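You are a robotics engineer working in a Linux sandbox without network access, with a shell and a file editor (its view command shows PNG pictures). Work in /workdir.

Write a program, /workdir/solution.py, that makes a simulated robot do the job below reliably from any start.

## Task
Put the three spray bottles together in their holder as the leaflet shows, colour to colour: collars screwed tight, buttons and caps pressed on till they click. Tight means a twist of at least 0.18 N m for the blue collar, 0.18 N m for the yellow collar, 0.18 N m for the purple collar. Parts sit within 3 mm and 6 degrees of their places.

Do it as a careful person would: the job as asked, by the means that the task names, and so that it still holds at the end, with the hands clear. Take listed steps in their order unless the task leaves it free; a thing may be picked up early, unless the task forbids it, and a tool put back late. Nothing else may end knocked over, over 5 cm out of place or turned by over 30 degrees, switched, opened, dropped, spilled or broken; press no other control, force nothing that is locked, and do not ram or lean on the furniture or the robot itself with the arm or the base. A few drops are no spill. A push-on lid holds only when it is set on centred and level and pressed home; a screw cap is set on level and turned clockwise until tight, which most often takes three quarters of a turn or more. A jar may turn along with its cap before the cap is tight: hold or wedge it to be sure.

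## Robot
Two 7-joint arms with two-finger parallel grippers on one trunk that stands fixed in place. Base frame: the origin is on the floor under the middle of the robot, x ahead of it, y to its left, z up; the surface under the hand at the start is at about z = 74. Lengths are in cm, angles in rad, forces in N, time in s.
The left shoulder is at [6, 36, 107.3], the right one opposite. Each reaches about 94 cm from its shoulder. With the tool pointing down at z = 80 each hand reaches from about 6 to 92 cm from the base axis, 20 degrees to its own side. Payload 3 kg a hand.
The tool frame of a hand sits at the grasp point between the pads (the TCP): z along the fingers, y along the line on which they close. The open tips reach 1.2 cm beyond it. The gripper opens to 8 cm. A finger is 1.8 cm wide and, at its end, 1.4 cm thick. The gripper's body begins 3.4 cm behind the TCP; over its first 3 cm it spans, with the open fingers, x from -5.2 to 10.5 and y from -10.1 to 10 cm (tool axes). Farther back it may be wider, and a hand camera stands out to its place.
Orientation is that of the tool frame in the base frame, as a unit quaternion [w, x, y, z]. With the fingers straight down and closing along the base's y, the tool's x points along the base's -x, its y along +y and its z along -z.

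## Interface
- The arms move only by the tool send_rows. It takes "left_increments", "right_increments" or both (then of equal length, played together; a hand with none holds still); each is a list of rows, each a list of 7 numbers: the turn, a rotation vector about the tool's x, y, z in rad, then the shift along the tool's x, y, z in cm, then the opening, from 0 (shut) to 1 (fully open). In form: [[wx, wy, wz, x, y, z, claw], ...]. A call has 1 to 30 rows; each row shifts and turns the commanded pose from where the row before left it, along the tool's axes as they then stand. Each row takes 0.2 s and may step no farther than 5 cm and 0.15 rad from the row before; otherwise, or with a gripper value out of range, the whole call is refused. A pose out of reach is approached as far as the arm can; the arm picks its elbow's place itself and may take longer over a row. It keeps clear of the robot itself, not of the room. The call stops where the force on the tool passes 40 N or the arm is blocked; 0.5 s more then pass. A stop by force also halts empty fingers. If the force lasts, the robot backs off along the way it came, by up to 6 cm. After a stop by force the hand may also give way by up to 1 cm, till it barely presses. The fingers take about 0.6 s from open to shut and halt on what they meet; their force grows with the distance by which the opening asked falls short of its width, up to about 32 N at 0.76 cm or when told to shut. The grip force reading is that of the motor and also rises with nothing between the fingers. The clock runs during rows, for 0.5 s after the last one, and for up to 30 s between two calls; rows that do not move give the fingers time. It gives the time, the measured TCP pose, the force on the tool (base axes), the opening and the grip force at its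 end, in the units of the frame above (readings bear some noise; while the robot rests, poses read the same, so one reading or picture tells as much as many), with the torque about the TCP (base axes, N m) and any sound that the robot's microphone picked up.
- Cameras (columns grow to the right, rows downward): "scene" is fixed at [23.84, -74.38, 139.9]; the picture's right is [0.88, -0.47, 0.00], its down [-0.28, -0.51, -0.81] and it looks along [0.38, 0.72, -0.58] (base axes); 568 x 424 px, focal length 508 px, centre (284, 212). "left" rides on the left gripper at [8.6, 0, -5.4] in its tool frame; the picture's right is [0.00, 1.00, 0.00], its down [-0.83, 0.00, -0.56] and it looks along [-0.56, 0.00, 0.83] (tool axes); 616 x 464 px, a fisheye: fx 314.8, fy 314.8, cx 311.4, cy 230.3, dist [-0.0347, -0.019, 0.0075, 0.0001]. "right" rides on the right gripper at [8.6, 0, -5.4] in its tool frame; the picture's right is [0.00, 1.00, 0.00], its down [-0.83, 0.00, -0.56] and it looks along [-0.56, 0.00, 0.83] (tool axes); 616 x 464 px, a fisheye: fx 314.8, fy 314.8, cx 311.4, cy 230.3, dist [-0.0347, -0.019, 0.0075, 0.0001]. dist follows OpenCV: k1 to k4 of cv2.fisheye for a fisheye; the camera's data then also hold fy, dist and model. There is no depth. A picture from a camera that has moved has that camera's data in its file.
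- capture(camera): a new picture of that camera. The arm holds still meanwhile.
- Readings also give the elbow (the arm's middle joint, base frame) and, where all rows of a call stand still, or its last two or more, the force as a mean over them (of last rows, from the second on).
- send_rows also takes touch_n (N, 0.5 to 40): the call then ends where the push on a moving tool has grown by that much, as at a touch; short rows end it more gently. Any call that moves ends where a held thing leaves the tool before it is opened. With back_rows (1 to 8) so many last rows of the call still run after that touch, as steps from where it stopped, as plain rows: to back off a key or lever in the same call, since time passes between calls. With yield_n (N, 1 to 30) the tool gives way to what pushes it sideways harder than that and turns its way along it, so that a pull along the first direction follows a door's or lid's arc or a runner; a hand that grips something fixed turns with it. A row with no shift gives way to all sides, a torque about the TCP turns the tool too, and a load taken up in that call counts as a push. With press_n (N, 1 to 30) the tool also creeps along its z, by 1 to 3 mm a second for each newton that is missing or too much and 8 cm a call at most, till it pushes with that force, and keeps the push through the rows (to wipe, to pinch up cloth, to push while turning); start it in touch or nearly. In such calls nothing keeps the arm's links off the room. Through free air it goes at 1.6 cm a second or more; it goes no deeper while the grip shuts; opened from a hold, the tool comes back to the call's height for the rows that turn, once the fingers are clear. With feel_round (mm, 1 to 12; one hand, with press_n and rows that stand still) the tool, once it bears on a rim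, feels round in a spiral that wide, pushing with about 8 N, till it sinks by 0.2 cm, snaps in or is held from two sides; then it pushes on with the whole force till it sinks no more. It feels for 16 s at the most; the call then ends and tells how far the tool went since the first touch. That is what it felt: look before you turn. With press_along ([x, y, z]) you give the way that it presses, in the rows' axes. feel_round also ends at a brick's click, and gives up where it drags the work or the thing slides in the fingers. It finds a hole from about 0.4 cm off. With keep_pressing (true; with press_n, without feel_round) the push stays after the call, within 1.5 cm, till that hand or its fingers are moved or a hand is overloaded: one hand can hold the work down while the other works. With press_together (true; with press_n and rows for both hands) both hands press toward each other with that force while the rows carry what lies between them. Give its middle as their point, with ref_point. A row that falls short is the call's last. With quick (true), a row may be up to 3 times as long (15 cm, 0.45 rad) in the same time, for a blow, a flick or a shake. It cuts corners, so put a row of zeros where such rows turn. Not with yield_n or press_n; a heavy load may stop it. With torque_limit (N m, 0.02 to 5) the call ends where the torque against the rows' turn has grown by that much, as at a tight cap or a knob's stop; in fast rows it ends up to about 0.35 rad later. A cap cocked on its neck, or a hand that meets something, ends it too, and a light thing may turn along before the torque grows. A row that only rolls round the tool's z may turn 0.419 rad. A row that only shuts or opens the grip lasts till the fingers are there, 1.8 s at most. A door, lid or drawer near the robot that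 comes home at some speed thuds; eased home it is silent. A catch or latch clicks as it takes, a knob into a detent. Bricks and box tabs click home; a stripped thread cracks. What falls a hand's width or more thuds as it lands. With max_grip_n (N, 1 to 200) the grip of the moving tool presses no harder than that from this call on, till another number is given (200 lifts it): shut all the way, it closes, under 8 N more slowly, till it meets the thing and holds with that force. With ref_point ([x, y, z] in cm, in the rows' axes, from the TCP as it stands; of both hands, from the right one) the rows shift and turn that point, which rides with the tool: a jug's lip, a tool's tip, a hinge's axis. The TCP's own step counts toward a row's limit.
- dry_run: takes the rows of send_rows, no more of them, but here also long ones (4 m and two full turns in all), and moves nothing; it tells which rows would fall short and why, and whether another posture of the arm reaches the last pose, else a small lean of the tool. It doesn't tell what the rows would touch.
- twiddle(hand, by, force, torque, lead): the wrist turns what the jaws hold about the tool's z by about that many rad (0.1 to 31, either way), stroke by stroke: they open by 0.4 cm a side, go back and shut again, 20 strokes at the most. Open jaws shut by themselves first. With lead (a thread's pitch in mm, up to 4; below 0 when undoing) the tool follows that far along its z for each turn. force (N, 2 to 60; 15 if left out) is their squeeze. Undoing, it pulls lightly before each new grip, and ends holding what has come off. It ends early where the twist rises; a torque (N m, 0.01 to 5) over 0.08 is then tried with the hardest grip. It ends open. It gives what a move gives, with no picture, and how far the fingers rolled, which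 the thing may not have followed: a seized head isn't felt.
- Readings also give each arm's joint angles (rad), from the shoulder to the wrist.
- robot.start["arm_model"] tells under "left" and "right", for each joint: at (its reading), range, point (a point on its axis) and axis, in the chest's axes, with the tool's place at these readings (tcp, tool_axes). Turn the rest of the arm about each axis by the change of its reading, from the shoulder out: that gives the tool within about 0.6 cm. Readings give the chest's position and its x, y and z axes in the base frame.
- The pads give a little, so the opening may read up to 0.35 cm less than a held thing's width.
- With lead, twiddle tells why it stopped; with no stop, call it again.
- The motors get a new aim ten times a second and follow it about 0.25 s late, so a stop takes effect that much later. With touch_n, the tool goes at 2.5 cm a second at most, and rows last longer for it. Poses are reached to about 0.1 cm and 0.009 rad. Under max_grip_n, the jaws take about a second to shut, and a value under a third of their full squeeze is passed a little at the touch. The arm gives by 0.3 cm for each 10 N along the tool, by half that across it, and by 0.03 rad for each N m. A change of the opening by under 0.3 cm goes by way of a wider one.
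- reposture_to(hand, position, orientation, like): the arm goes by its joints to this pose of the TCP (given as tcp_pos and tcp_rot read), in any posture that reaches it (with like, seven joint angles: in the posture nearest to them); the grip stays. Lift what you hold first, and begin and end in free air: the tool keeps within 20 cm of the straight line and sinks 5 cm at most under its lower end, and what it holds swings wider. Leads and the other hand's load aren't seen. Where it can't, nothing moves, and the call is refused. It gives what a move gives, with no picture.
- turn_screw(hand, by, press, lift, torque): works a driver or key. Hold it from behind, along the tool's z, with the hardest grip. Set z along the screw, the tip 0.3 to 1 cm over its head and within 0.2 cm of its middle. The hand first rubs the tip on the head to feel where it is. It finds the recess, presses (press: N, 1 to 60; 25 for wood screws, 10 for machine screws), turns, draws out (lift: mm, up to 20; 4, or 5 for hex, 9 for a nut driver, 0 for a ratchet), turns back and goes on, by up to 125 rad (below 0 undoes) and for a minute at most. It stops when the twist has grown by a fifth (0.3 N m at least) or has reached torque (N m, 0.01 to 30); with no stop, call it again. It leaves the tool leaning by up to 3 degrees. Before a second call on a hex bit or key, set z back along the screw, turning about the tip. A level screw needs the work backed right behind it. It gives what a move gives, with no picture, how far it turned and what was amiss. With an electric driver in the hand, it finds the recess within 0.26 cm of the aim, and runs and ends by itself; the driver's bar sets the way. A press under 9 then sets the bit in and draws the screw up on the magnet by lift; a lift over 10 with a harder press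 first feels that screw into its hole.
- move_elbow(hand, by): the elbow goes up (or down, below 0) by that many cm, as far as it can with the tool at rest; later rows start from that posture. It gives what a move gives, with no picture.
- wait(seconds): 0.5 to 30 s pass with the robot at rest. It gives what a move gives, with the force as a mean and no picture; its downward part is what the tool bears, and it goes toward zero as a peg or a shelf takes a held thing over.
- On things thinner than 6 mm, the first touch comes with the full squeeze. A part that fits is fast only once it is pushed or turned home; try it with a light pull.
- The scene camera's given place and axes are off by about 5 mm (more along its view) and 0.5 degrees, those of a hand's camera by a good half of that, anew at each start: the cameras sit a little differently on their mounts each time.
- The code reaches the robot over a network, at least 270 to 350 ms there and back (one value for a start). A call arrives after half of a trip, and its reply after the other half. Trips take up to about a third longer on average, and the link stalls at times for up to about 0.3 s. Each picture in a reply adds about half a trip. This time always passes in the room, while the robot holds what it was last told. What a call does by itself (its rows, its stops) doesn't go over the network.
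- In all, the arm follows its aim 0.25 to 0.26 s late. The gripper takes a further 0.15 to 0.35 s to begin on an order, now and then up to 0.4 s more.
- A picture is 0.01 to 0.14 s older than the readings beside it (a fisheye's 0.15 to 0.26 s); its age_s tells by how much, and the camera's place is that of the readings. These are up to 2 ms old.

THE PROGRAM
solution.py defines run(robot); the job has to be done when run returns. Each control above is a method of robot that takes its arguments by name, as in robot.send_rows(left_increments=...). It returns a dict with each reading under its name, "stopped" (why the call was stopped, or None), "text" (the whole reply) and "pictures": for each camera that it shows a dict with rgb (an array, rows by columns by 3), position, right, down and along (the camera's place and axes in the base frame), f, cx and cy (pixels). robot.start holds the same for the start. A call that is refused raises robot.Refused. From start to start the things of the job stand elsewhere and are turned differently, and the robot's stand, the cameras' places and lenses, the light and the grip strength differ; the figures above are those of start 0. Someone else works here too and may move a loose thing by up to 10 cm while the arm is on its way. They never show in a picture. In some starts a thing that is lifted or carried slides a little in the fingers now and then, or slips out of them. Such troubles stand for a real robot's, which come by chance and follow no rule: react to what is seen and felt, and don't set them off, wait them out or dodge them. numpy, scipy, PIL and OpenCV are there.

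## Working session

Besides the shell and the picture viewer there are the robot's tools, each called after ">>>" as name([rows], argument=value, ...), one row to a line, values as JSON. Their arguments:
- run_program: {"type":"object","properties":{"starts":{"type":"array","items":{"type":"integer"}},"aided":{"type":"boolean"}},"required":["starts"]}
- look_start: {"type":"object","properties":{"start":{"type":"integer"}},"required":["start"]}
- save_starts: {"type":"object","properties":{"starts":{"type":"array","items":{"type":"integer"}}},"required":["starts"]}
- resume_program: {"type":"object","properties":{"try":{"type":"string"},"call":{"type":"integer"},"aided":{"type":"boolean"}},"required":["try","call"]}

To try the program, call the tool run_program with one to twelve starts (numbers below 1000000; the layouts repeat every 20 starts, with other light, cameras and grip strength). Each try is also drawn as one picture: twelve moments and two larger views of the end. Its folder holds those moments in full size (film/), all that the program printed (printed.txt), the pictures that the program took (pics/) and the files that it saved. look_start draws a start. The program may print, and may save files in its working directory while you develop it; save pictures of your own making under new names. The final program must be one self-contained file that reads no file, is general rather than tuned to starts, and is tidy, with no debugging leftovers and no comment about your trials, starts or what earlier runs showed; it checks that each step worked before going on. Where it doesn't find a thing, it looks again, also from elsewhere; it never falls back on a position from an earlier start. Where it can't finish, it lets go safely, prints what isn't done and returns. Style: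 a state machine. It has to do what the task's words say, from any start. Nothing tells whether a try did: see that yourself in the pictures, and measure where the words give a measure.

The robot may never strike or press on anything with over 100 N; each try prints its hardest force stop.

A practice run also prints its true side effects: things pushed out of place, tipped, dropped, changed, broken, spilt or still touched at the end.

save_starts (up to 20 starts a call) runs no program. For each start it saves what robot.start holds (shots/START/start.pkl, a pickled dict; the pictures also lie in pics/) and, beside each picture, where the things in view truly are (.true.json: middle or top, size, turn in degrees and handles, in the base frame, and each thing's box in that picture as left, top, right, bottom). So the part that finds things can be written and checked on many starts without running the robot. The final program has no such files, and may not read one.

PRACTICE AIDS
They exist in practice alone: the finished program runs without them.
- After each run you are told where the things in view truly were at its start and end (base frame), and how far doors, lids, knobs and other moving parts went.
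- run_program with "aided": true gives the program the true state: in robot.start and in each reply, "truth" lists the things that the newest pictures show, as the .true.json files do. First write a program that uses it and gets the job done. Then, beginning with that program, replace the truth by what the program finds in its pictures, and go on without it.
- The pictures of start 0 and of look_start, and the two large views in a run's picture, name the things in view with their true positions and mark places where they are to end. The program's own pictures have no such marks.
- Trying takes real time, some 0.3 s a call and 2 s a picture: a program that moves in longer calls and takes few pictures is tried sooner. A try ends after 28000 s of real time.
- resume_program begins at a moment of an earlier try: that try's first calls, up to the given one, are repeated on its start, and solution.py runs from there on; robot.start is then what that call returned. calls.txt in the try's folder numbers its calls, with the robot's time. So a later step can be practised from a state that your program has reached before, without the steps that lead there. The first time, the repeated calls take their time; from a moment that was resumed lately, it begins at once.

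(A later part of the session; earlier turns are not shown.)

>>> run_program(starts=[100,101,102,103,104,105,106,107,108,109], aided=true)

```text
start 100: the program ran to its end; ended at 809 s after 345 calls; force stops 0; side effects: none; picture: runs/024_start100/film.png
truly, at the start (base frame, cm): blue bottle middle [52.2, 20.0, 78.6], turned 66.0 degrees; spray pump middle [71.9, -32.8, 80.9], turned -73.0 degrees; yellow bottle middle [58.6, 29.8, 78.6], turned 132.0 degrees; spray pump middle [73.6, -38.1, 80.9], turned -73.0 degrees; purple bottle middle [43.8, 25.2, 78.6], turned 65.0 degrees; spray pump middle [75.2, -43.3, 80.9], turned -73.0 degrees; blue collar middle [70.6, -2.6, 75.1], turned 99.0 degrees; spray button middle [64.0, -32.3, 74.7], turned 20.0 degrees; blue cap middle [50.4, -30.2, 75.8], turned -54.0 degrees; yellow collar middle [64.8, 4.1, 75.1], turned -8.0 degrees; spray button middle [63.1, -27.4, 74.7], turned -64.0 degrees; yellow cap middle [67.8, -12.7, 75.8], turned 120.0 degrees; purple collar middle [43.1, 3.7, 75.1], turned 144.0 degrees; spray button middle [43.8, -11.8, 74.7], turned 168.0 degrees; purple cap middle [78.6, -22.8, 75.8], turned -3.0 degrees; pump stand middle [73.6, -38.1, 78.8], turned -73.0 degrees
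truly, at the end (base frame, cm): blue bottle middle [58.8, 1.5, 79.4], turned -2.0 degrees; yellow bottle middle [58.9, -7.0, 79.4], turned 90.0 degrees; spray pump middle [58.8, 1.5, 81.2], turned -47.0 degrees; purple bottle middle [58.8, -15.5, 79.4], turned -1.0 degrees; blue collar middle [58.8, 1.5, 83.9], turned 5.0 degrees; blue cap middle [58.8, 1.5, 86.4], turned -31.0 degrees; yellow collar middle [58.9, -7.0, 83.9], turned 105.0 degrees; yellow cap middle [58.9, -7.0, 86.4], turned 8.0 degrees; purple collar middle [58.8, -15.5, 83.9], turned -139.0 degrees; spray button middle [58.8, 1.5, 86.6], turned -102.0 degrees; purple cap middle [58.8, -15.5, 86.4], turned 14.0 degrees; peg stand middle [68.8, 61.0, 77.4], turned -90.0 degrees; pump stand middle [73.5, -38.0, 78.8], turned -73.0 degrees
all three bottles are put together

start 101: the program ran to its end; ended at 2320 s after 1187 calls; force stops 5, the hardest at 42 N; side effects: spray cap2 on the floor; picture: runs/024_start101/film.png
truly, at the start (base frame, cm): blue bottle middle [55.6, -8.8, 78.6], turned 0.0 degrees; spray pump middle [41.7, -34.7, 80.9], turned -72.0 degrees; yellow bottle middle [36.7, 4.8, 78.6], turned -111.0 degrees; spray pump middle [43.5, -39.9, 80.9], turned -72.0 degrees; purple bottle middle [49.2, 19.4, 78.6], turned -157.0 degrees; spray pump middle [45.2, -45.2, 80.9], turned -72.0 degrees; blue collar middle [56.2, 4.5, 75.1], turned 23.0 degrees; spray button middle [60.1, -35.5, 74.7], turned 35.0 degrees; blue cap middle [29.7, -31.0, 75.8], turned -148.0 degrees; yellow collar middle [37.5, 35.7, 75.1], turned -18.0 degrees; spray button middle [32.1, -24.8, 74.7], turned 11.0 degrees; yellow cap middle [31.4, -15.1, 75.8], turned -158.0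 degrees; purple collar middle [41.0, 22.1, 75.1], turned 137.0 degrees; spray button middle [52.9, -23.5, 74.7], turned -12.0 degrees; purple cap middle [27.5, 1.0, 75.8], turned 120.0 degrees; spray leaflet middle [73.4, -10.6, 87.3], turned -86.0 degrees
truly, at the end (base frame, cm): blue bottle middle [43.7, 1.4, 79.4], turned -90.0 degrees; spray pump middle [43.7, -15.5, 81.2], turned -41.0 degrees; yellow bottle middle [43.8, -7.0, 79.4], turned -1.0 degrees; purple bottle middle [43.8, -15.5, 79.4], turned 179.0 degrees; spray pump middle [43.7, 1.4, 81.2], turned -14.0 degrees; blue collar middle [43.7, 1.4, 83.9], turned 88.0 degrees; spray button middle [43.7, 1.4, 86.6], turned 75.0 degrees; blue cap middle [48.5, 48.4, 75.5], turned -85.0 degrees; yellow collar middle [43.8, -7.0, 83.9], turned -76.0 degrees; spray button middle [43.7, -15.5, 86.6], turned 11.0 degrees; yellow cap middle [43.8, -7.0, 86.4], turned -158.0 degrees; purple collar middle [43.8, -15.5, 83.9], turned 79.0 degrees; purple cap middle [38.2, -66.4, 1.6], turned 58.0 degrees; pump stand middle [43.4, -39.8, 78.8], turned -72.0 degrees; blue sock peg middle [51.7, 54.2, 78.8], turned -90.0 degrees; yellow sock peg middle [56.4, 54.1, 78.8], turned -89.0 degrees
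carry: the yellow bottle has left the fingers
seat: the blue cap does not go home
seat: the blue cap does not go home
seat: the blue cap does not go home
release: the blue cap does not sit right
grasp: the hand met something on its way down
grasp: the hand met something on its way down
grasp: the hand met something on its way down
grasp: the hand met something on its way down
grasp: the hand met something on its way down
grasp: the hand met something on its way down
grasp: the hand met something on its way down
grasp: the hand met something on its way down
approach: the purple cap is not where it was seen
not done: cap of the blue bottle: too many setbacks; cap of the purple bottle: none was found that could be grasped

start 102: the program ran to its end; ended at 872 s after 371 calls; force stops 0; side effects: none; picture: runs/024_start102/film.png
truly, at the start (base frame, cm): blue bottle middle [56.2, -7.6, 78.6], turned -38.0 degrees; spray pump middle [49.6, -30.7, 80.9], turned -85.0 degrees; yellow bottle middle [53.0, 22.0, 78.6], turned -30.0 degrees; spray pump middle [50.1, -36.2, 80.9], turned -85.0 degrees; purple bottle middle [44.2, 37.8, 78.6], turned -112.0 degrees; spray pump middle [50.5, -41.7, 80.9], turned -85.0 degrees; blue collar middle [53.1, 4.5, 75.1], turned 175.0 degrees; spray button middle [37.3, -24.8, 74.7], turned 58.0 degrees; blue cap middle [37.0, -16.6, 75.8], turned -148.0 degrees; yellow collar middle [30.0, 5.3, 75.1], turned -20.0 degrees; spray button middle [30.8, -33.6, 74.7], turned -126.0 degrees; yellow cap middle [34.4, -39.9, 75.8], turned 168.0 degrees; purple collar middle [64.6, 20.9, 75.1], turned 128.0 degrees; spray button middle [53.2, -21.2, 74.7], turned -123.0 degrees; purple cap middle [35.1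, -7.0, 75.8], turned 90.0 degrees; pump stand middle [50.1, -36.2, 78.8], turned -85.0 degrees
truly, at the end (base frame, cm): blue bottle middle [43.8, 1.5, 79.4], turned -1.0 degrees; yellow bottle middle [43.9, -7.0, 79.4], turned 0.0 degrees; spray pump middle [43.9, -7.0, 81.2], turned -60.0 degrees; purple bottle middle [43.8, -15.5, 79.4], turned 178.0 degrees; spray pump middle [43.8, -15.6, 81.2], turned -58.0 degrees; blue collar middle [43.8, 1.5, 83.9], turned -121.0 degrees; blue cap middle [43.8, 1.5, 86.4], turned -160.0 degrees; yellow collar middle [43.9, -7.0, 83.9], turned -35.0 degrees; spray button middle [43.8, -15.6, 86.6], turned -130.0 degrees; yellow cap middle [43.9, -7.0, 86.4], turned -151.0 degrees; purple collar middle [43.8, -15.5, 83.9], turned 77.0 degrees; spray button middle [43.9, -7.0, 86.6], turned -61.0 degrees; purple cap middle [43.8, -15.5, 86.4], turned 135.0 degrees; pump stand middle [49.9, -36.2, 78.8], turned -86.0 degrees; peg stand middle [53.8, 61.0, 77.4], turned -90.0 degrees
grasp: the button was not between the fingers
all three bottles are put together

start 103: the program ran to its end; ended at 831 s after 347 calls; force stops 0; side effects: none; picture: runs/024_start103/film.png
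truly, at the start (base frame, cm): blue bottle middle [51.7, -7.2, 78.6], turned 50.0 degrees; spray pump middle [49.4, -31.3, 80.9], turned -77.0 degrees; yellow bottle middle [59.1, -20.3, 78.6], turned 39.0 degrees; spray pump middle [50.6, -36.6, 80.9], turned -77.0 degrees; purple bottle middle [38.9, 10.4, 78.6], turned 85.0 degrees; spray pump middle [51.8, -42.0, 80.9], turned -77.0 degrees; blue collar middle [35.9, -13.2, 75.1], turned -55.0 degrees; spray button middle [25.1, -52.6, 74.7], turned -174.0 degrees; blue cap middle [61.3, -30.2, 75.8], turned 43.0 degrees; yellow collar middle [31.5, 1.6, 75.1], turned 40.0 degrees; spray button middle [54.0, -48.9, 74.7], turned 29.0 degrees; yellow cap middle [32.9, -51.3, 75.8], turned -46.0 degrees; purple collar middle [27.3, 11.2, 75.1], turned 134.0 degrees; spray button middle [39.7, -43.2, 74.7], turned 8.0 degrees; purple cap middle [38.4, -28.3, 75.8], turned -38.0 degrees; pump stand middle [50.6, -36.6, 78.8], turned -77.0 degrees
truly, at the end (base frame, cm): blue bottle middle [43.8, -3.5, 79.4], turned 89.0 degrees; spray pump middle [43.8, -3.5, 81.2], turned -48.0 degrees; yellow bottle middle [43.8, -12.0, 79.4], turned 89.0 degrees; spray pump middle [43.8, -20.5, 81.2], turned -54.0 degrees; purple bottle middle [43.8, -20.5, 79.4], turned 89.0 degrees; spray pump middle [43.8, -12.1, 81.2], turned -46.0 degrees; blue collar middle [43.8, -3.5, 83.9], turned -113.0 degrees; blue cap middle [43.8, -3.5, 86.4], turned -61.0 degrees; yellow collar middle [43.8, -12.0, 83.9], turned 23.0 degrees; yellow cap middle [43.8, -12.0, 86.4], turned 53.0 degrees; purple collar middle [43.8, -20.5, 83.9], turned 130.0 degrees; spray button middle [43.8, -3.5, 86.6], turned 53.0 degrees; purple cap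 middle [43.8, -20.5, 86.4], turned -27.0 degrees; blue sock peg middle [51.4, 53.7, 78.8], turned -90.0 degrees; yellow sock peg middle [51.4, 58.3, 78.8], turned -90.0 degrees; dryer arm middle [42.5, 55.4, 75.9], turned -90.0 degrees
all three bottles are put together

start 104: the program ran to its end; ended at 834 s after 346 calls; force stops 0; side effects: none; picture: runs/024_start104/film.png
truly, at the start (base frame, cm): blue bottle middle [55.8, 20.2, 78.6], turned -17.0 degrees; spray pump middle [70.0, -37.1, 80.9], turned -89.0 degrees; yellow bottle middle [60.0, 7.0, 78.6], turned -109.0 degrees; spray pump middle [70.1, -42.6, 80.9], turned -89.0 degrees; purple bottle middle [42.8, 28.5, 78.6], turned 20.0 degrees; spray pump middle [70.1, -48.1, 80.9], turned -89.0 degrees; blue collar middle [37.5, 15.2, 75.1], turned 61.0 degrees; spray button middle [60.9, -7.0, 74.7], turned 105.0 degrees; blue cap middle [41.8, -27.1, 75.8], turned 41.0 degrees; yellow collar middle [65.6, 33.4, 75.1], turned -139.0 degrees; spray button middle [36.5, -26.7, 74.7], turned -18.0 degrees; yellow cap middle [50.0, -41.9, 75.8], turned 0.0 degrees; purple collar middle [71.5, -2.8, 75.1], turned 30.0 degrees; spray button middle [38.5, -9.9, 74.7], turned 89.0 degrees; purple cap middle [50.6, -50.1, 75.8], turned 128.0 degrees; blue sock peg middle [61.4, 49.1, 78.8], turned -90.0 degrees
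truly, at the end (base frame, cm): blue bottle middle [53.8, -3.5, 79.4], turned -1.0 degrees; spray pump middle [53.8, -20.5, 81.2], turned -69.0 degrees; yellow bottle middle [53.8, -12.0, 79.4], turned -91.0 degrees; spray pump middle [53.8, -3.5, 81.2], turned -58.0 degrees; purple bottle middle [53.8, -20.5, 79.4], turned -2.0 degrees; spray pump middle [53.8, -12.0, 81.2], turned -56.0 degrees; blue collar middle [53.8, -3.5, 83.9], turned -53.0 degrees; spray button middle [53.8, -20.5, 86.6], turned 105.0 degrees; blue cap middle [53.8, -3.5, 86.4], turned 53.0 degrees; yellow collar middle [53.8, -12.0, 83.9], turned 167.0 degrees; spray button middle [53.8, -12.0, 86.6], turned -174.0 degrees; yellow cap middle [53.8, -12.0, 86.4], turned 32.0 degrees; purple collar middle [53.8, -20.5, 83.9], turned 13.0 degrees; spray button middle [53.8, -3.5, 86.6], turned -10.0 degrees; purple cap middle [53.8, -20.5, 86.4], turned -141.0 degrees; dryer arm middle [42.9, 55.4, 75.9], turned -90.0 degrees
all three bottles are put together

start 105: the program ran to its end; ended at 846 s after 378 calls; force stops 0; side effects: none; picture: runs/024_start105/film.png
truly, at the start (base frame, cm): blue bottle middle [35.4, -2.4, 78.6], turned -90.0 degrees; spray pump middle [48.2, -36.4, 80.9], turned -56.0 degrees; yellow bottle middle [42.1, -17.8, 78.6], turned 116.0 degrees; spray pump middle [51.2, -40.9, 80.9], turned -56.0 degrees; purple bottle middle [52.2, 17.6, 78.6], turned -138.0 degrees; spray pump middle [54.3, -45.5, 80.9], turned -56.0 degrees; blue collar middle [36.0, 11.0, 75.1], turned -68.0 degrees; spray button middle [66.0, -17.4, 74.7], turned 29.0 degrees; blue cap middle [36.2, -16.3, 75.8], turned -84.0 degrees; yellow collar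 middle [53.4, 10.1, 75.1], turned 92.0 degrees; spray button middle [36.2, -25.1, 74.7], turned -39.0 degrees; yellow cap middle [32.1, -42.4, 75.8], turned 107.0 degrees; purple collar middle [44.0, 17.6, 75.1], turned 43.0 degrees; spray button middle [60.9, -16.3, 74.7], turned 3.0 degrees; purple cap middle [61.0, -10.5, 75.8], turned -107.0 degrees; pump stand middle [51.2, -40.9, 78.8], turned -56.0 degrees
truly, at the end (base frame, cm): blue bottle middle [48.9, -3.6, 79.4], turned 180.0 degrees; yellow bottle middle [48.7, -12.0, 79.4], turned 180.0 degrees; purple bottle middle [48.8, -20.5, 79.4], turned -90.0 degrees; blue collar middle [48.9, -3.6, 83.9], turned -65.0 degrees; blue cap middle [48.9, -3.6, 86.4], turned -96.0 degrees; yellow collar middle [48.7, -12.0, 83.9], turned 67.0 degrees; yellow cap middle [48.7, -12.0, 86.4], turned 129.0 degrees; purple collar middle [48.8, -20.5, 83.9], turned 9.0 degrees; purple cap middle [48.8, -20.5, 86.4], turned -107.0 degrees; pump stand middle [51.2, -41.0, 78.8], turned -56.0 degrees; blue sock peg middle [56.4, 49.1, 78.8], turned -90.0 degrees; dryer arm middle [42.7, 55.4, 75.9], turned -90.0 degrees; blue sock peg middle [56.4, 53.7, 78.8], turned -90.0 degrees; dryer arm middle [37.9, 55.4, 75.9], turned -90.0 degrees; dryer arm middle [47.5, 55.4, 75.9], turned -90.0 degrees; dryer arm middle [33.1, 55.4, 75.9], turned -90.0 degrees
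all three bottles are put together

start 106: the program ran to its end; ended at 861 s after 369 calls; force stops 0; side effects: none; picture: runs/024_start106/film.png
truly, at the start (base frame, cm): blue bottle middle [63.4, 25.9, 78.6], turned 50.0 degrees; spray pump middle [54.6, -39.0, 80.9], turned -87.0 degrees; yellow bottle middle [64.0, -20.9, 78.6], turned 110.0 degrees; spray pump middle [54.9, -44.5, 80.9], turned -87.0 degrees; purple bottle middle [39.8, 19.1, 78.6], turned -17.0 degrees; spray pump middle [55.2, -50.0, 80.9], turned -87.0 degrees; blue collar middle [64.0, -7.5, 75.1], turned -112.0 degrees; spray button middle [47.8, -12.7, 74.7], turned 177.0 degrees; blue cap middle [45.7, -43.3, 75.8], turned 171.0 degrees; yellow collar middle [41.3, -3.1, 75.1], turned -65.0 degrees; spray button middle [59.3, -10.2, 74.7], turned 86.0 degrees; yellow cap middle [42.9, -25.4, 75.8], turned -77.0 degrees; purple collar middle [38.3, -11.0, 75.1], turned 166.0 degrees; spray button middle [60.4, -30.6, 74.7], turned -72.0 degrees; purple cap middle [62.8, -35.4, 75.8], turned 166.0 degrees; pump stand middle [54.9, -44.5, 78.8], turned -87.0 degrees
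truly, at the end (base frame, cm): blue bottle middle [53.8, -3.5, 79.4], turned -1.0 degrees; spray pump middle [53.9, -3.4, 81.2], turned -60.0 degrees; yellow bottle middle [53.7, -12.0, 79.4], turned 180.0 degrees; spray pump middle [53.9, -20.6, 81.2], turned -52.0 degrees; purple bottle middle [53.8, -20.5, 79.4], turned -92.0 degrees; spray pump middle [53.8, -12.0, 81.2], turned -52.0 degrees; blue collar middle [53.8, -3.5, 83.9], turned 133.0 degrees; spray button middle [53.8, -12.0, 86.6], turned 156.0 degrees; blue cap middle [53.8, -3.5, 86.4], turned -148.0 degrees; yellow collar middle [53.7, -12.0, 83.9], turned -89.0 degrees; spray button middle [53.9, -20.6, 86.6], turned 98.0 degrees; yellow cap middle [53.7, -12.0, 86.4], turned -66.0 degrees; purple collar middle [53.8, -20.5, 83.9], turned 27.0 degrees; spray button middle [53.9, -3.4, 86.6], turned -109.0 degrees; purple cap middle [53.8, -20.5, 86.4], turned 173.0 degrees; pump stand middle [54.8, -44.4, 78.8], turned -87.0 degrees
all three bottles are put together

start 107: the program ran to its end; ended at 1112 s after 498 calls; force stops 0; side effects: none; picture: runs/024_start107/film.png
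truly, at the start (base frame, cm): blue bottle middle [58.4, 17.3, 78.6], turned -176.0 degrees; spray pump middle [61.0, -34.8, 80.9], turned -88.0 degrees; yellow bottle middle [47.2, 9.7, 78.6], turned 9.0 degrees; spray pump middle [61.1, -40.3, 80.9], turned -88.0 degrees; purple bottle middle [59.3, -8.3, 78.6], turned 172.0 degrees; spray pump middle [61.3, -45.8, 80.9], turned -88.0 degrees; blue collar middle [30.5, -16.0, 75.1], turned -163.0 degrees; spray button middle [53.4, -14.8, 74.7], turned 115.0 degrees; blue cap middle [32.7, -23.7, 75.8], turned -132.0 degrees; yellow collar middle [27.5, -7.6, 75.1], turned 80.0 degrees; spray button middle [38.4, -18.6, 74.7], turned 124.0 degrees; yellow cap middle [44.6, -31.7, 75.8], turned 162.0 degrees; purple collar middle [33.1, 1.8, 75.1], turned 13.0 degrees; spray button middle [68.0, -47.7, 74.7], turned -81.0 degrees; purple cap middle [39.6, -44.4, 75.8], turned 151.0 degrees; pump stand middle [61.1, -40.3, 78.8], turned -88.0 degrees
truly, at the end (base frame, cm): blue bottle middle [43.8, -3.5, 79.4], turned 179.0 degrees; spray pump middle [43.8, -3.5, 81.2], turned -53.0 degrees; yellow bottle middle [43.8, -12.0, 79.4], turned -1.0 degrees; purple bottle middle [43.8, -20.5, 79.4], turned 179.0 degrees; blue collar middle [43.8, -3.5, 83.9], turned 170.0 degrees; blue cap middle [32.7, -23.7, 75.8], turned -132.0 degrees; yellow collar middle [43.8, -12.0, 83.9], turned 144.0 degrees; spray button middle [43.8, -3.5, 86.6], turned 63.0 degrees; yellow cap middle [43.8, -12.0, 86.4], turned 162.0 degrees; purple collar middle [43.8, -20.5, 83.9], turned -3.0 degrees; purple cap middle [43.8, -20.5, 86.4], turned -176.0 degrees; blue sock peg middle [51.4, 49.1, 78.8], turned -90.0 degrees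; blue sock peg middle [51.4, 53.7, 78.8], turned -90.0 degrees; yellow sock peg middle [51.4, 58.3, 78.8], turned -90.0 degrees; yellow sock peg middle [56.2, 49.1, 78.8], turned -90.0 degrees; dryer arm middle [42.5, 55.5, 75.9], turned -90.0 degrees
approach: the button is not where it was seen
approach: the arm fell short
approach: the arm fell short
approach: the arm fell short
approach: the arm fell short
approach: the arm fell short
approach: the arm fell short
approach: the arm fell short
approach: the arm fell short
approach: the arm fell short
approach: the arm fell short
approach: the arm fell short
approach: the arm fell short
approach: the arm fell short
approach: the arm fell short
approach: the arm fell short
not done: cap of the blue bottle: too many setbacks

start 108: the program ran to its end; ended at 947 s after 410 calls; force stops 0; side effects: spray collar1 on the floor; picture: runs/024_start108/film.png
truly, at the start (base frame, cm): blue bottle middle [59.3, -8.1, 78.6], turned 99.0 degrees; spray pump middle [52.5, -24.4, 80.9], turned -112.0 degrees; yellow bottle middle [60.0, 5.2, 78.6], turned 129.0 degrees; spray pump middle [50.4, -29.5, 80.9], turned -112.0 degrees; purple bottle middle [47.8, 25.9, 78.6], turned 10.0 degrees; spray pump middle [48.4, -34.7, 80.9], turned -112.0 degrees; blue collar middle [37.1, -4.6, 75.1], turned -63.0 degrees; spray button middle [37.4, -30.3, 74.7], turned -37.0 degrees; blue cap middle [39.2, -38.1, 75.8], turned -23.0 degrees; yellow collar middle [29.2, -5.1, 75.1], turned -166.0 degrees; spray button middle [57.9, -14.9, 74.7], turned -24.0 degrees; yellow cap middle [29.7, -39.4, 75.8], turned 123.0 degrees; purple collar middle [33.3, 5.2, 75.1], turned -110.0 degrees; spray button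 middle [38.5, -21.2, 74.7], turned -163.0 degrees; purple cap middle [38.9, -13.3, 75.8], turned -101.0 degrees; pump stand middle [50.4, -29.5, 78.8], turned -112.0 degrees
truly, at the end (base frame, cm): blue bottle middle [48.8, 6.5, 79.4], turned 89.0 degrees; yellow bottle middle [48.9, -1.9, 79.4], turned 180.0 degrees; spray pump middle [48.9, -1.9, 81.2], turned -79.0 degrees; purple bottle middle [48.9, -10.4, 79.4], turned 0.0 degrees; spray pump middle [48.9, -10.5, 81.2], turned -92.0 degrees; blue collar middle [48.8, 6.5, 83.9], turned -2.0 degrees; spray button middle [37.4, -30.3, 74.7], turned -37.0 degrees; blue cap middle [48.8, 6.5, 86.4], turned 55.0 degrees; yellow cap middle [29.7, -39.4, 75.8], turned 123.0 degrees; purple collar middle [48.9, -10.4, 83.9], turned 155.0 degrees; spray button middle [48.8, -10.5, 86.6], turned -151.0 degrees; purple cap middle [48.9, -10.4, 86.4], turned -102.0 degrees; blue sock peg middle [56.4, 59.1, 78.8], turned -90.0 degrees; blue sock peg middle [56.4, 63.7, 78.8], turned -90.0 degrees; pump stand middle [50.4, -29.6, 78.8], turned -112.0 degrees; dryer arm middle [42.7, 65.4, 75.9], turned -90.0 degrees
carry: the yellow collar has left the fingers
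not done: collar of the yellow bottle: none was found that could be grasped; button of the yellow bottle; cap of the yellow bottle

start 109: the program ran to its end; ended at 866 s after 369 calls; force stops 0; side effects: none; picture: runs/024_start109/film.png
truly, at the start (base frame, cm): blue bottle middle [56.4, 19.5, 78.6], turned 143.0 degrees; spray pump middle [52.6, -23.8, 80.9], turned -65.0 degrees; yellow bottle middle [36.9, 16.7, 78.6], turned 42.0 degrees; spray pump middle [54.9, -28.8, 80.9], turned -65.0 degrees; purple bottle middle [64.0, 32.3, 78.6], turned 170.0 degrees; spray pump middle [57.2, -33.8, 80.9], turned -65.0 degrees; blue collar middle [55.4, 46.7, 75.1], turned 14.0 degrees; spray button middle [34.4, 7.4, 74.7], turned -167.0 degrees; blue cap middle [40.3, -27.9, 75.8], turned -169.0 degrees; yellow collar middle [39.9, 27.4, 75.1], turned 0.0 degrees; spray button middle [28.3, 7.4, 74.7], turned -16.0 degrees; yellow cap middle [35.2, -6.8, 75.8], turned -118.0 degrees; purple collar middle [47.7, 26.2, 75.1], turned 26.0 degrees; spray button middle [28.3, -10.9, 74.7], turned -175.0 degrees; purple cap middle [33.5, -15.8, 75.8], turned -38.0 degrees; pump stand middle [54.9, -28.8, 78.8], turned -65.0 degrees
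truly, at the end (base frame, cm): blue bottle middle [43.8, 11.5, 79.4], turned 180.0 degrees; yellow bottle middle [43.8, 3.0, 79.4], turned -1.0 degrees; purple bottle middle [43.8, -5.4, 79.4], turned 90.0 degrees; blue collar middle [43.8, 11.5, 83.9], turned -38.0 degrees; blue cap middle [43.8, 11.5, 86.4], turned -137.0 degrees; yellow collar middle [43.8, 3.0, 83.9], turned -48.0 degrees; yellow cap middle [43.8, 3.0, 86.4], turned -62.0 degrees; purple collar middle [43.8, -5.4, 83.9], turned -10.0 degrees; purple cap middle [43.8, -5.4, 86.4], turned -26.0 degrees; blue sock peg middle [51.4, 64.1, 78.8], turned -90.0 degrees; yellow sock peg middle [56.2, 64.1, 78.8], turned -90.0 degrees; pump stand middle [54.7, -28.7, 78.8], turned -66.0 degrees; dryer arm middle [42.5, 70.4, 75.9], turned -90.0 degrees; dryer arm middle [37.7, 70.4, 75.9], turned -90.0 degrees; yellow sock peg middle [51.4, 73.3, 78.8], turned -90.0 degrees; dryer arm middle [32.9, 70.4, 75.9], turned -90.0 degrees
all three bottles are put together
```

```bash
cd /workdir; f=runs/024_start108/trace.txt; n=$(grep -n "has left" $f | head -1 | cut -d: -f1); sed -n "$((n-12)),$((n+14))p" $f | cut -c1-210; echo; f=runs/024_start107/trace.txt; n=$(grep -n "fell short" $f | head -1 | cut -d: -f1); sed -n "$((n-16)),$((n+14))p" $f | cut -c1-330
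```

```text
APPROACH [('collar', 'yellow')] cpu 28
   r172 t=381.6 n=1 p=[48.96  6.58 90.3 ] y=1.10 pt=0.00 w=4.51 f=[0.7 0.8 0.2] mz=0.02 q35=0.0,-0.0
   r173 t=386.4 n=20 p=[29.19 -5.16 82.95] y=3.34 pt=-0.36 w=4.51 f=[-0.7  0.  -0.7] mz=0.02 q35=0.4,0.2
   look #47 call 174 TRUE [29.2, -5.1, 75.1] foot 74.0 yaw -166.0 tilt 0
   resight [29.12 -5.13 74.  ] off [-0.06 -0.05  0.  ] tilt 0.00 sup [0.91]
GRASP [('collar', 'yellow')] cpu 28
   r175 t=390.5 n=8 p=[29.19 -5.08 75.94] y=3.33 pt=-0.35 w=4.51 f=[1.2 0.1 0.4] mz=-0.05 q35=0.3,0.2 touch_n=4
   r176 t=391.5 n=1 p=[29.16 -5.17 75.75] y=3.34 pt=-0.34 w=4.51 f=[-0.3 -0.3  0.1] mz=-0.01 q35=0.3,0.2 touch_n=4
   r177 t=393.4 n=2 p=[29.13 -5.17 75.75] y=3.34 pt=-0.34 w=3.41 f=[ 0.  -0.2 -0.5] mz=-0.01 q35=0.3,0.2
CARRY [('collar', 'yellow')] cpu 28
   r178 t=395.0 n=3 p=[29.06 -5.12 87.68] y=3.34 pt=-0.34 w=3.41 f=[ 0.5 -0.1 -0.8] mz=0.02 q35=0.3,0.3
   r179 t=397.1 n=7 p=[47.73 -2.01 91.66] y=3.16 pt=-0.35 w=0.0 f=[ 1.2  1.  -0.9] mz=-0.02 q35=0.2,0.1 heard: thud, thud, thud, thud stopped in row 7 (right hand): the held thing left the tool; the commanded p
!! carry: the yellow collar has left the fingers
RECOVER [('collar', 'yellow')] cpu 28
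   r180 t=398.7 n=2 p=[47.64 -2.04 91.7 ] y=3.16 pt=-0.35 w=1.11 f=[-0.3  0.2 -0.5] mz=-0.01 q35=0.2,0.1
   r181 t=400.3 n=4 p=[47.6  -2.12 98.6 ] y=3.16 pt=-0.35 w=1.11 f=[ 0.4  0.4 -0.5] mz=0.01 q35=0.2,0.2
SEARCH [('collar', 'yellow')] cpu 28
   r182 t=405.4 n=21 p=[46.75 -3.16 93.17] y=0.88 pt=0.30 w=8.0 f=[0.1 0.5 1.3] mz=-0.02 q35=0.2,-0.1
   MOVED {'name': 'yellow collar', 'centre': [26.6, 90.4, 1.8], 'size': [3.5, 3.5, 2.3], 'yaw': 99.0, 'tilt': 90, 'foot_top_z': [-0.3, 3.8]} [[29.2, -5.1, 75.1]]
   look #48 call 183 TRUE [26.6, 90.4, 1.8] foot -0.3 yaw 99.0 tilt 90
   r184 t=408.9 n=11 p=[48.5  -3.42 93.12] y=2.09 pt=0.30 w=8.0 f=[-0.4  0.  -0.2] mz=0.01 q35=0.2,-0.5
   look #49 call 185 TRUE [26.6, 90.4, 1.8] foot -0.3 yaw 99.0 tilt 90
   r186 t=412.3 n=11 p=[49.31 -1.82 93.07] y=3.28 pt=0.30 w=8.0 f=[ 0.6 -0.3  1. ] mz=0.0 q35=0.3,-0.5
   look #50 call 187 TRUE [26.6, 90.4, 1.8] foot -0.3 yaw 99.0 tilt 90
   seated [48.86 -1.7  82.77] 0.16
   fallen yellow collar 3 24.0 [47.03  0.04 75.76] ax [-0.98 -0.2   0.  ] 0.00 |
   r188 t=421.5 n=25 p=[ 53.93 -32.2   93.02] y=0.28 pt=0.30 w=8.0 f=[-0.8 -1.2 -0.5] mz=0.04 q35=-0.0,-0.1

   held [ 43.87 -20.51  86.9 ] tilt 0.001 off [-0.01 -0.    0.01] sup 0.56
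   sight_seat [ 43.79 -20.51  85.83] err [-0.07 -0.   -1.07]
   r394 t=948.0 n=1 p=[ 43.75 -20.54  88.46] y=3.53 pt=-0.51 w=1.42 f=[ 0.4  0.2 -0.6] mz=0.01 q35=0.5,-0.1 touch_n=4
   align home 87.45
   r395 t=950.2 n=7 p=[ 43.79 -20.55  87.41] y=3.53 pt=-0.51 w=1.42 f=[-0.1 -0.4 -0.3] mz=0.04 q35=0.5,-0.1 touch_n=8 heard: snap TOUCH
RELEASE [('button', 'purple')] cpu 78
   r396 t=951.6 n=2 p=[ 43.79 -20.55  87.4 ] y=3.53 pt=-0.51 w=2.49 f=[-0.1 -0.3  0.1] mz=0.04 q35=0.5,-0.1
   r397 t=953.9 n=3 p=[ 43.72 -20.65  91.27] y=3.53 pt=-0.50 w=2.49 f=[0.3 0.5 0.6] mz=0.05 q35=0.5,-0.1
   look #102 call 398 TRUE [43.8, -20.5, 86.6] foot 85.8 yaw -48.0 tilt 0
   top_sits True button rise 0.01 tilt 0.016 sup 0.92
CHOOSE [('cap', 'blue')] cpu 78
   fetching blue cap [ 32.72 -23.74  74.  ] cost 0.35 left yaw -1.96 pitch 0.0 home True at [ 32.72 -23.74  76.6 ]
APPROACH [('cap', 'blue')] cpu 78
   r399 t=956.4 n=4 p=[ 43.79 -20.7  105.97] y=3.53 pt=-0.50 w=2.49 f=[ 0.6  0.1 -0.1] mz=-0.03 q35=0.5,0.0
   r400 t=963.3 n=30 p=[ 42.03 -47.95 106.2 ] y=0.00 pt=-0.00 w=7.96 f=[ 0.5 -1.2 -0.3] mz=0.0 q35=0.6,0.4
   l401 t=968.5 n=27 p=[ 32.91 -23.47 106.04] y=-1.95 pt=0.01 w=4.14 f=[1.1 0.4 0.3] mz=-0.01 q35=0.2,-0.1 left hand out of reach, approached as far as the arm can: row 21 (row 21: the arm would meet the other arm; sh
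!! approach: the arm fell short
RECOVER [('cap', 'blue')] cpu 78
   l402 t=969.9 n=2 p=[ 32.93 -23.45 106.05] y=-1.95 pt=0.00 w=5.23 f=[ 0.4 -0.2 -0.3] mz=-0.03 q35=0.2,-0.1
   l403 t=973.8 n=4 p=[ 32.93 -23.28 112.86] y=-1.95 pt=-0.00 w=5.23 f=[-0.7 -0.4  0.1] mz=0.0 q35=1.8,-1.2
CHOOSE [('cap', 'blue')] cpu 78
   fetching blue cap [ 32.72 -23.74  74.  ] cost 0.05 left yaw -1.96 pitch 0.0 home True at [ 32.72 -23.74  76.6 ]
APPROACH [('cap', 'blue')] cpu 79
   l404 t=975.7 n=8 p=[ 32.94 -23.28 112.86] y=-1.95 pt=-0.00 w=4.16 f=[ 0.  -0.4  0. ] mz=0.01 q35=1.8,-1.2 left hand out of reach, approached as far as the arm can: row 1 (row 1: the arm would meet the other arm; shor
!! approach: the arm fell short
RECOVER [('cap', 'blue')] cpu 79
   l405 t=977.2 n=2 p=[ 32.95 -23.28 112.86] y=-1.95 pt=-0.00 w=5.24 f=[-0.6  0.9  0.2] mz=0.04 q35=1.8,-1.2
   l406 t=978.3 n=4 p=[ 32.94 -23.28 112.86] y=-1.95 pt=-0.00 w=5.24 f=[-0.2 -0.2 -0.8] mz=0.03 q35=1.8,-1.2 left hand out of reach, approached as far as the arm can: row 1 (row 1: the arm would meet the other arm; shor
CHOOSE [('cap', 'blue')] cpu 79
   fetching blue cap [ 32.72 -23.74  74.  ] cost 0.05 left yaw -1.96 pitch 0.0 home True at [ 32.72 -23.74  76.6 ]
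APPROACH [('cap', 'blue')] cpu 79
```

```bash
cd /workdir; f=runs/024_start101/trace.txt; n=$(grep -n "has left" $f | head -1 | cut -d: -f1); sed -n "$((n-6)),$((n+8))p" $f | cut -c1-200; echo; n=$(grep -n "^CHOOSE.*cap', 'blue" $f | head -1 | cut -d: -f1); sed -n "$((n-24)),$((n+52))p" $f | cut -c1-170
```

```text
GRASP [('bottle', 'yellow')] cpu 23
   r59 t=128.7 n=8 p=[36.55  4.9  80.61] y=-0.36 pt=0.00 w=5.24 f=[-0.3 -0.3 -0.3] mz=-0.03 q35=0.1,-0.1 touch_n=4
   r60 t=129.7 n=1 p=[36.58  4.72 80.01] y=-0.35 pt=0.00 w=5.24 f=[0.4 0.5 0.4] mz=-0.04 q35=0.1,-0.1 touch_n=4
   r61 t=131.6 n=2 p=[36.59  4.73 80.04] y=-0.35 pt=0.00 w=4.18 f=[-0.2 -0.1 -0.3] mz=-0.04 q35=0.1,-0.1
CARRY [('bottle', 'yellow')] cpu 23
   r62 t=134.0 n=3 p=[36.67  4.64 90.07] y=-0.35 pt=0.00 w=0.01 f=[ 0.1 -0.6  0.7] mz=-0.01 q35=0.1,-0.0 heard: thud stopped in row 3 (right hand): the held thing left the tool; the commanded pose is 
!! carry: the yellow bottle has left the fingers
RECOVER [('bottle', 'yellow')] cpu 23
   r63 t=135.6 n=2 p=[36.67  4.64 90.07] y=-0.35 pt=0.00 w=1.09 f=[ 0.5 -0.8  0.6] mz=-0.03 q35=0.1,-0.0
   r64 t=137.2 n=4 p=[36.53  4.6  97.01] y=-0.35 pt=0.00 w=1.09 f=[ 0.1 -0.3  0.5] mz=-0.03 q35=0.1,-0.0
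SEARCH [('bottle', 'yellow')] cpu 23
   r65 t=140.6 n=13 p=[36.21  3.13 93.18] y=1.13 pt=0.30 w=8.03 f=[ 0.6 -0.9  0.6] mz=0.0 q35=0.2,-0.1
   MOVED {'name': 'yellow bottle', 'centre': [26.0, 11.1, 76.1], 'size': [4.2, 4.2, 9.2], 'yaw': 176.0, 'tilt': 90, 'foot_top_z': [74.0, 78.2]} [[36.7, 4.8, 78.6]]
   MOVED {'name': 'purple cap', 'centre': [38.2, -66.4, 1.6], 'size': [3.1, 3.1, 3.7], 'yaw': 58.0, 'tilt': 90, 'foot_top_z': [-0.6, 3.7]} [[27.5, 1.0, 75.8]]
   look #21 call 66 TRUE [26.0, 11.1, 76.1] foot 74.0 yaw 176.0 tilt 90

GRASP [('button', 'purple')] cpu 55
   l362 t=853.6 n=7 p=[ 32.13 -24.59  75.97] y=-1.38 pt=-0.00 w=2.61 f=[ 0.3 -0.2 -0.5] mz=0.02 q35=0.5,-0.6 touch_n=4
   l363 t=854.7 n=1 p=[ 32.12 -24.83  75.34] y=-1.38 pt=0.00 w=2.61 f=[-0.3  0.9  0.6] mz=-0.01 q35=0.5,-0.6 touch_n=4
   l364 t=856.3 n=2 p=[ 32.13 -24.87  75.35] y=-1.38 pt=0.00 w=1.42 f=[-0.1 -0.8  0.6] mz=-0.01 q35=0.5,-0.6
CARRY [('button', 'purple')] cpu 55
   l365 t=857.7 n=3 p=[ 32.19 -24.8   85.26] y=-1.38 pt=-0.00 w=1.42 f=[-1.1 -1.9 -0.1] mz=-0.02 q35=0.6,-0.5
   l366 t=859.9 n=7 p=[ 44.08 -15.62  89.98] y=-1.38 pt=0.00 w=1.42 f=[0.8 0.  0.2] mz=0.03 q35=0.6,-0.4
SEAT [('button', 'purple')] cpu 55
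   look #92 call 367 TRUE [44.0, -15.5, 89.4] foot 88.6 yaw 11.0 tilt 0 DIN [ 0.07 -0.01 -0.02]
   held [ 44.02 -15.58  88.66] tilt 0.004 off [-0.01 -0.01  0.  ] sup 0.69
   held [ 44.02 -15.58  88.66] tilt 0.004 off [-0.01 -0.01  0.  ] sup 0.69
   sight_seat [ 43.78 -15.57  85.83] err [-0.23  0.01 -2.83]
   l368 t=862.3 n=3 p=[ 43.7  -15.68  88.34] y=-1.38 pt=0.00 w=1.42 f=[ 0.4 -0.2 -0.4] mz=0.01 q35=0.6,-0.4 touch_n=4
   look #93 call 369 TRUE [43.7, -15.6, 87.8] foot 87.0 yaw 11.0 tilt 0 DIN [ 0.03  0.04 -0.04]
   held [ 43.66 -15.64  87.04] tilt 0.004 off [-0.01 -0.    0.  ] sup 0.69
   sight_seat [ 43.79 -15.57  85.83] err [ 0.12  0.08 -1.21]
   l370 t=864.0 n=1 p=[ 43.76 -15.56  88.21] y=-1.38 pt=0.00 w=1.42 f=[ 0.4 -0.4 -0.7] mz=-0.02 q35=0.6,-0.4 touch_n=4
   align home 87.13
   l371 t=866.5 n=8 p=[ 43.75 -15.6   87.16] y=-1.38 pt=0.00 w=1.42 f=[ 0.3  0.7 -0.3] mz=0.01 q35=0.6,-0.4 touch_n=8 heard: snap TOUCH
RELEASE [('button', 'purple')] cpu 55
   l372 t=867.9 n=2 p=[ 43.75 -15.6   87.16] y=-1.38 pt=0.00 w=2.52 f=[0.  0.2 0. ] mz=0.05 q35=0.6,-0.4
   l373 t=869.3 n=3 p=[ 43.76 -15.55  91.06] y=-1.38 pt=0.00 w=2.52 f=[ 0.3 -0.4 -0.5] mz=-0.02 q35=0.6,-0.4
   look #94 call 374 TRUE [43.7, -15.5, 86.6] foot 85.8 yaw 11.0 tilt 0
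   top_sits True button rise 0.01 tilt 0.017 sup 0.79
CHOOSE [('cap', 'blue')] cpu 55
   fetching blue cap [ 29.64 -31.01  74.  ] cost 6.04 right yaw 1.49 pitch 0.8 home True at [ 29.64 -31.01  76.88]
APPROACH [('cap', 'blue')] cpu 56
   l375 t=872.5 n=4 p=[ 43.91 -15.51 105.97] y=-1.38 pt=0.00 w=2.52 f=[ 0.2 -0.3 -0.1] mz=-0.05 q35=0.7,-0.2
   l376 t=879.4 n=19 p=[ 42.05  48.09 105.83] y=0.00 pt=-0.01 w=8.0 f=[ 0.4  0.6 -0.5] mz=0.0 q35=-0.5,-0.3
   r377 t=886.2 n=30 p=[ 29.73 -30.96  83.96] y=1.49 pt=0.81 w=4.21 f=[-0.2  0.5 -0.6] mz=0.03 q35=0.3,-0.7
   look #95 call 378 TRUE [29.7, -31.0, 75.8] foot 74.0 yaw -148.0 tilt 0
   resight [ 29.55 -30.81  74.  ] off [-0.09  0.2   0.  ] tilt 0.00 sup [0.78]
GRASP [('cap', 'blue')] cpu 56
   r379 t=890.2 n=8 p=[ 29.38 -30.76  77.13] y=1.50 pt=0.79 w=4.21 f=[ 0.3  0.3 -0.2] mz=0.01 q35=0.3,-1.0 touch_n=4
   r380 t=891.2 n=1 p=[ 29.64 -30.84  76.87] y=1.49 pt=0.80 w=4.21 f=[0.  0.1 1.2] mz=-0.03 q35=0.3,-1.0 touch_n=4
   r381 t=893.2 n=2 p=[ 29.63 -30.85  76.88] y=1.49 pt=0.80 w=3.03 f=[ 0.7 -0.2 -0.9] mz=-0.03 q35=0.3,-1.0
CARRY [('cap', 'blue')] cpu 56
   r382 t=894.7 n=3 p=[ 29.61 -30.91  86.61] y=1.49 pt=0.80 w=3.03 f=[ 1.2 -0.8  0.2] mz=-0.04 q35=0.3,-0.7
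   r383 t=898.1 n=13 p=[43.99  1.57 92.36] y=0.79 pt=0.80 w=2.99 f=[-0.2 -0.2  0.6] mz=-0.01 q35=0.4,-0.2
SEAT [('cap', 'blue')] cpu 57
   look #96 call 384 TRUE [43.9, 1.4, 91.3] foot 89.5 yaw 176.0 tilt 0 DIN [ 0.2  -0.07  0.08]
   held [44.    1.55 89.42] tilt 0.003 off [ 0.01 -0.04  0.01] sup 0.52
   SLID [44.    1.57 89.14] tilt 0.003 off [ 0.01 -0.02 -0.28] px 2.7 sup [0.52, 0.66]
   r385 t=899.8 n=2 p=[43.82  1.47 93.88] y=0.79 pt=0.80 w=2.99 f=[ 0.1 -0.1  0.1] mz=0.03 q35=0.4,-0.2
   look #97 call 386 TRUE [43.7, 1.3, 92.8] foot 91.0 yaw 176.0 tilt 0 DIN [ 0.22 -0.07  0.13] SLIP
   held [43.83  1.49 90.94] tilt 0.003 off [ 0.01 -0.03  0.01] sup 0.44
   SLID [44.06  1.77 91.22] tilt 0.182 off [0.24 0.25 0.29] px 9.5 sup [0.44, 0.56, 0.8, 0.83, 0.74, 0.57]
   held [43.83  1.49 90.94] tilt 0.003 off [ 0.01 -0.03  0.01] sup 0.44
   sight_seat [44.29  1.5  84.5 ] err [ 0.45  0.01 -6.44]
   r387 t=904.0 n=7 p=[44.12  1.69 88.27] y=0.79 pt=0.81 w=2.99 f=[-0.7 -0.3 -1.2] mz=-0.03 q35=0.4,-0.2 touch_n=4
   look #98 call 388 TRUE [44.0, 1.6, 87.3] foot 85.4 yaw 176.0 tilt 0 DIN [0.2  0.02 0.05]
   held [44.15  1.66 85.4 ] tilt 0.005 off [ 0.01 -0.05  0.02] sup 0.45
   sight_seat [44.29  1.5  84.5 ] err [ 0.14 -0.16 -0.9 ]
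   r389 t=905.6 n=1 p=[44.32  1.52 88.42] y=0.79 pt=0.80 w=2.99 f=[ 0.7  0.1 -0.1] mz=0.04 q35=0.4,-0.2 touch_n=4
   align home 87.37
   r390 t=907.4 n=8 p=[44.29  1.53 87.95] y=0.79 pt=0.80 w=2.99 f=[ 0.9 -0.2  0.8] mz=0.0 q35=0.4,-0.2 touch_n=8 TOUCH
   r391 t=908.4 n=1 p=[44.39  1.38 88.32] y=0.79 pt=0.80 w=2.99 f=[ 0.5  0.6 -0.9] mz=0.01 q35=0.4,-0.2
   look #99 call 392 TRUE [44.3, 1.3, 87.3] foot 85.4 yaw 176.0 tilt 0 DIN [ 0.17 -0.04  0.01]
   held [44.37  1.38 85.4 ] tilt 0.004 off [ 0.01 -0.04  0.01] sup 0.47
   SLID [44.6   1.67 85.65] tilt 0.183 off [0.24 0.25 0.26] px 9.5 sup [0.47, 0.54, 0.77, 0.77, 0.76, 0.6]
   r393 t=910.4 n=2 p=[44.39  1.4  89.76] y=0.79 pt=0.80 w=2.99 f=[ 0.1  0.3 -1.1] mz=0.01 q35=0.4,-0.2
   look #100 call 394 TRUE [44.2, 1.3, 88.7] foot 86.9 yaw 176.0 tilt 0 DIN [0.19 0.02 0.11]
   held [44.37  1.41 86.84] tilt 0.004 off [ 0.01 -0.03  0.01] sup 0.52
   SLID [44.75  1.84 87.16] tilt 0.246 off [0.39 0.4  0.32] px 14.7 sup [0.52, 0.56, 0.83, 0.8, 0.48, 0.71]
   held [44.37  1.41 86.84] tilt 0.004 off [ 0.01 -0.03  0.01] sup 0.52
   sight_seat [44.54  2.05 84.5 ] err [ 0.17  0.64 -2.34]
   r395 t=913.0 n=3 p=[44.45  2.06 88.45] y=0.79 pt=0.80 w=2.99 f=[0.5 0.1 0.3] mz=0.01 q35=0.4,-0.2 touch_n=4
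   look #101 call 396 TRUE [44.3, 1.9, 87.4] foot 85.6 yaw 176.0 tilt 0 DIN [ 0.22 -0.04  0.12] SLIP
   held [44.45  2.06 85.54] tilt 0.004 off [ 0.01 -0.04  0.01] sup 0.47
   sight_seat [44.54  2.05 84.5 ] err [ 0.09 -0.01 -1.04]
   r397 t=914.6 n=1 p=[44.55  2.01 88.47] y=0.79 pt=0.81 w=2.99 f=[ 0.   0.1 -0.1] mz=0.03 q35=0.4,-0.2 touch_n=4
   align home 87.41
   r398 t=916.4 n=8 p=[44.57  2.   87.96] y=0.79 pt=0.81 w=2.99 f=[ 0.  -0.4  0.4] mz=0.01 q35=0.4,-0.2 touch_n=8 TOUCH
   r399 t=917.4 n=1 p=[44.65  1.93 88.27] y=0.79 pt=0.81 w=2.99 f=[-0.2  0.7 -0.2] mz=0.0 q35=0.4,-0.2
   look #102 call 400 TRUE [44.5, 1.8, 87.3] foot 85.4 yaw 176.0 tilt 1 DIN [ 0.25 -0.03  0.05] SLIP
   held [44.61  1.92 85.37] tilt 0.011 off [-0.   -0.05  0.02] sup 0.46
   SLID [44.85  2.22 85.62] tilt 0.171 off [0.24 0.25 0.26] px 9.5 sup [0.46, 0.56, 0.67, 0.77, 0.75, 0.53]
```

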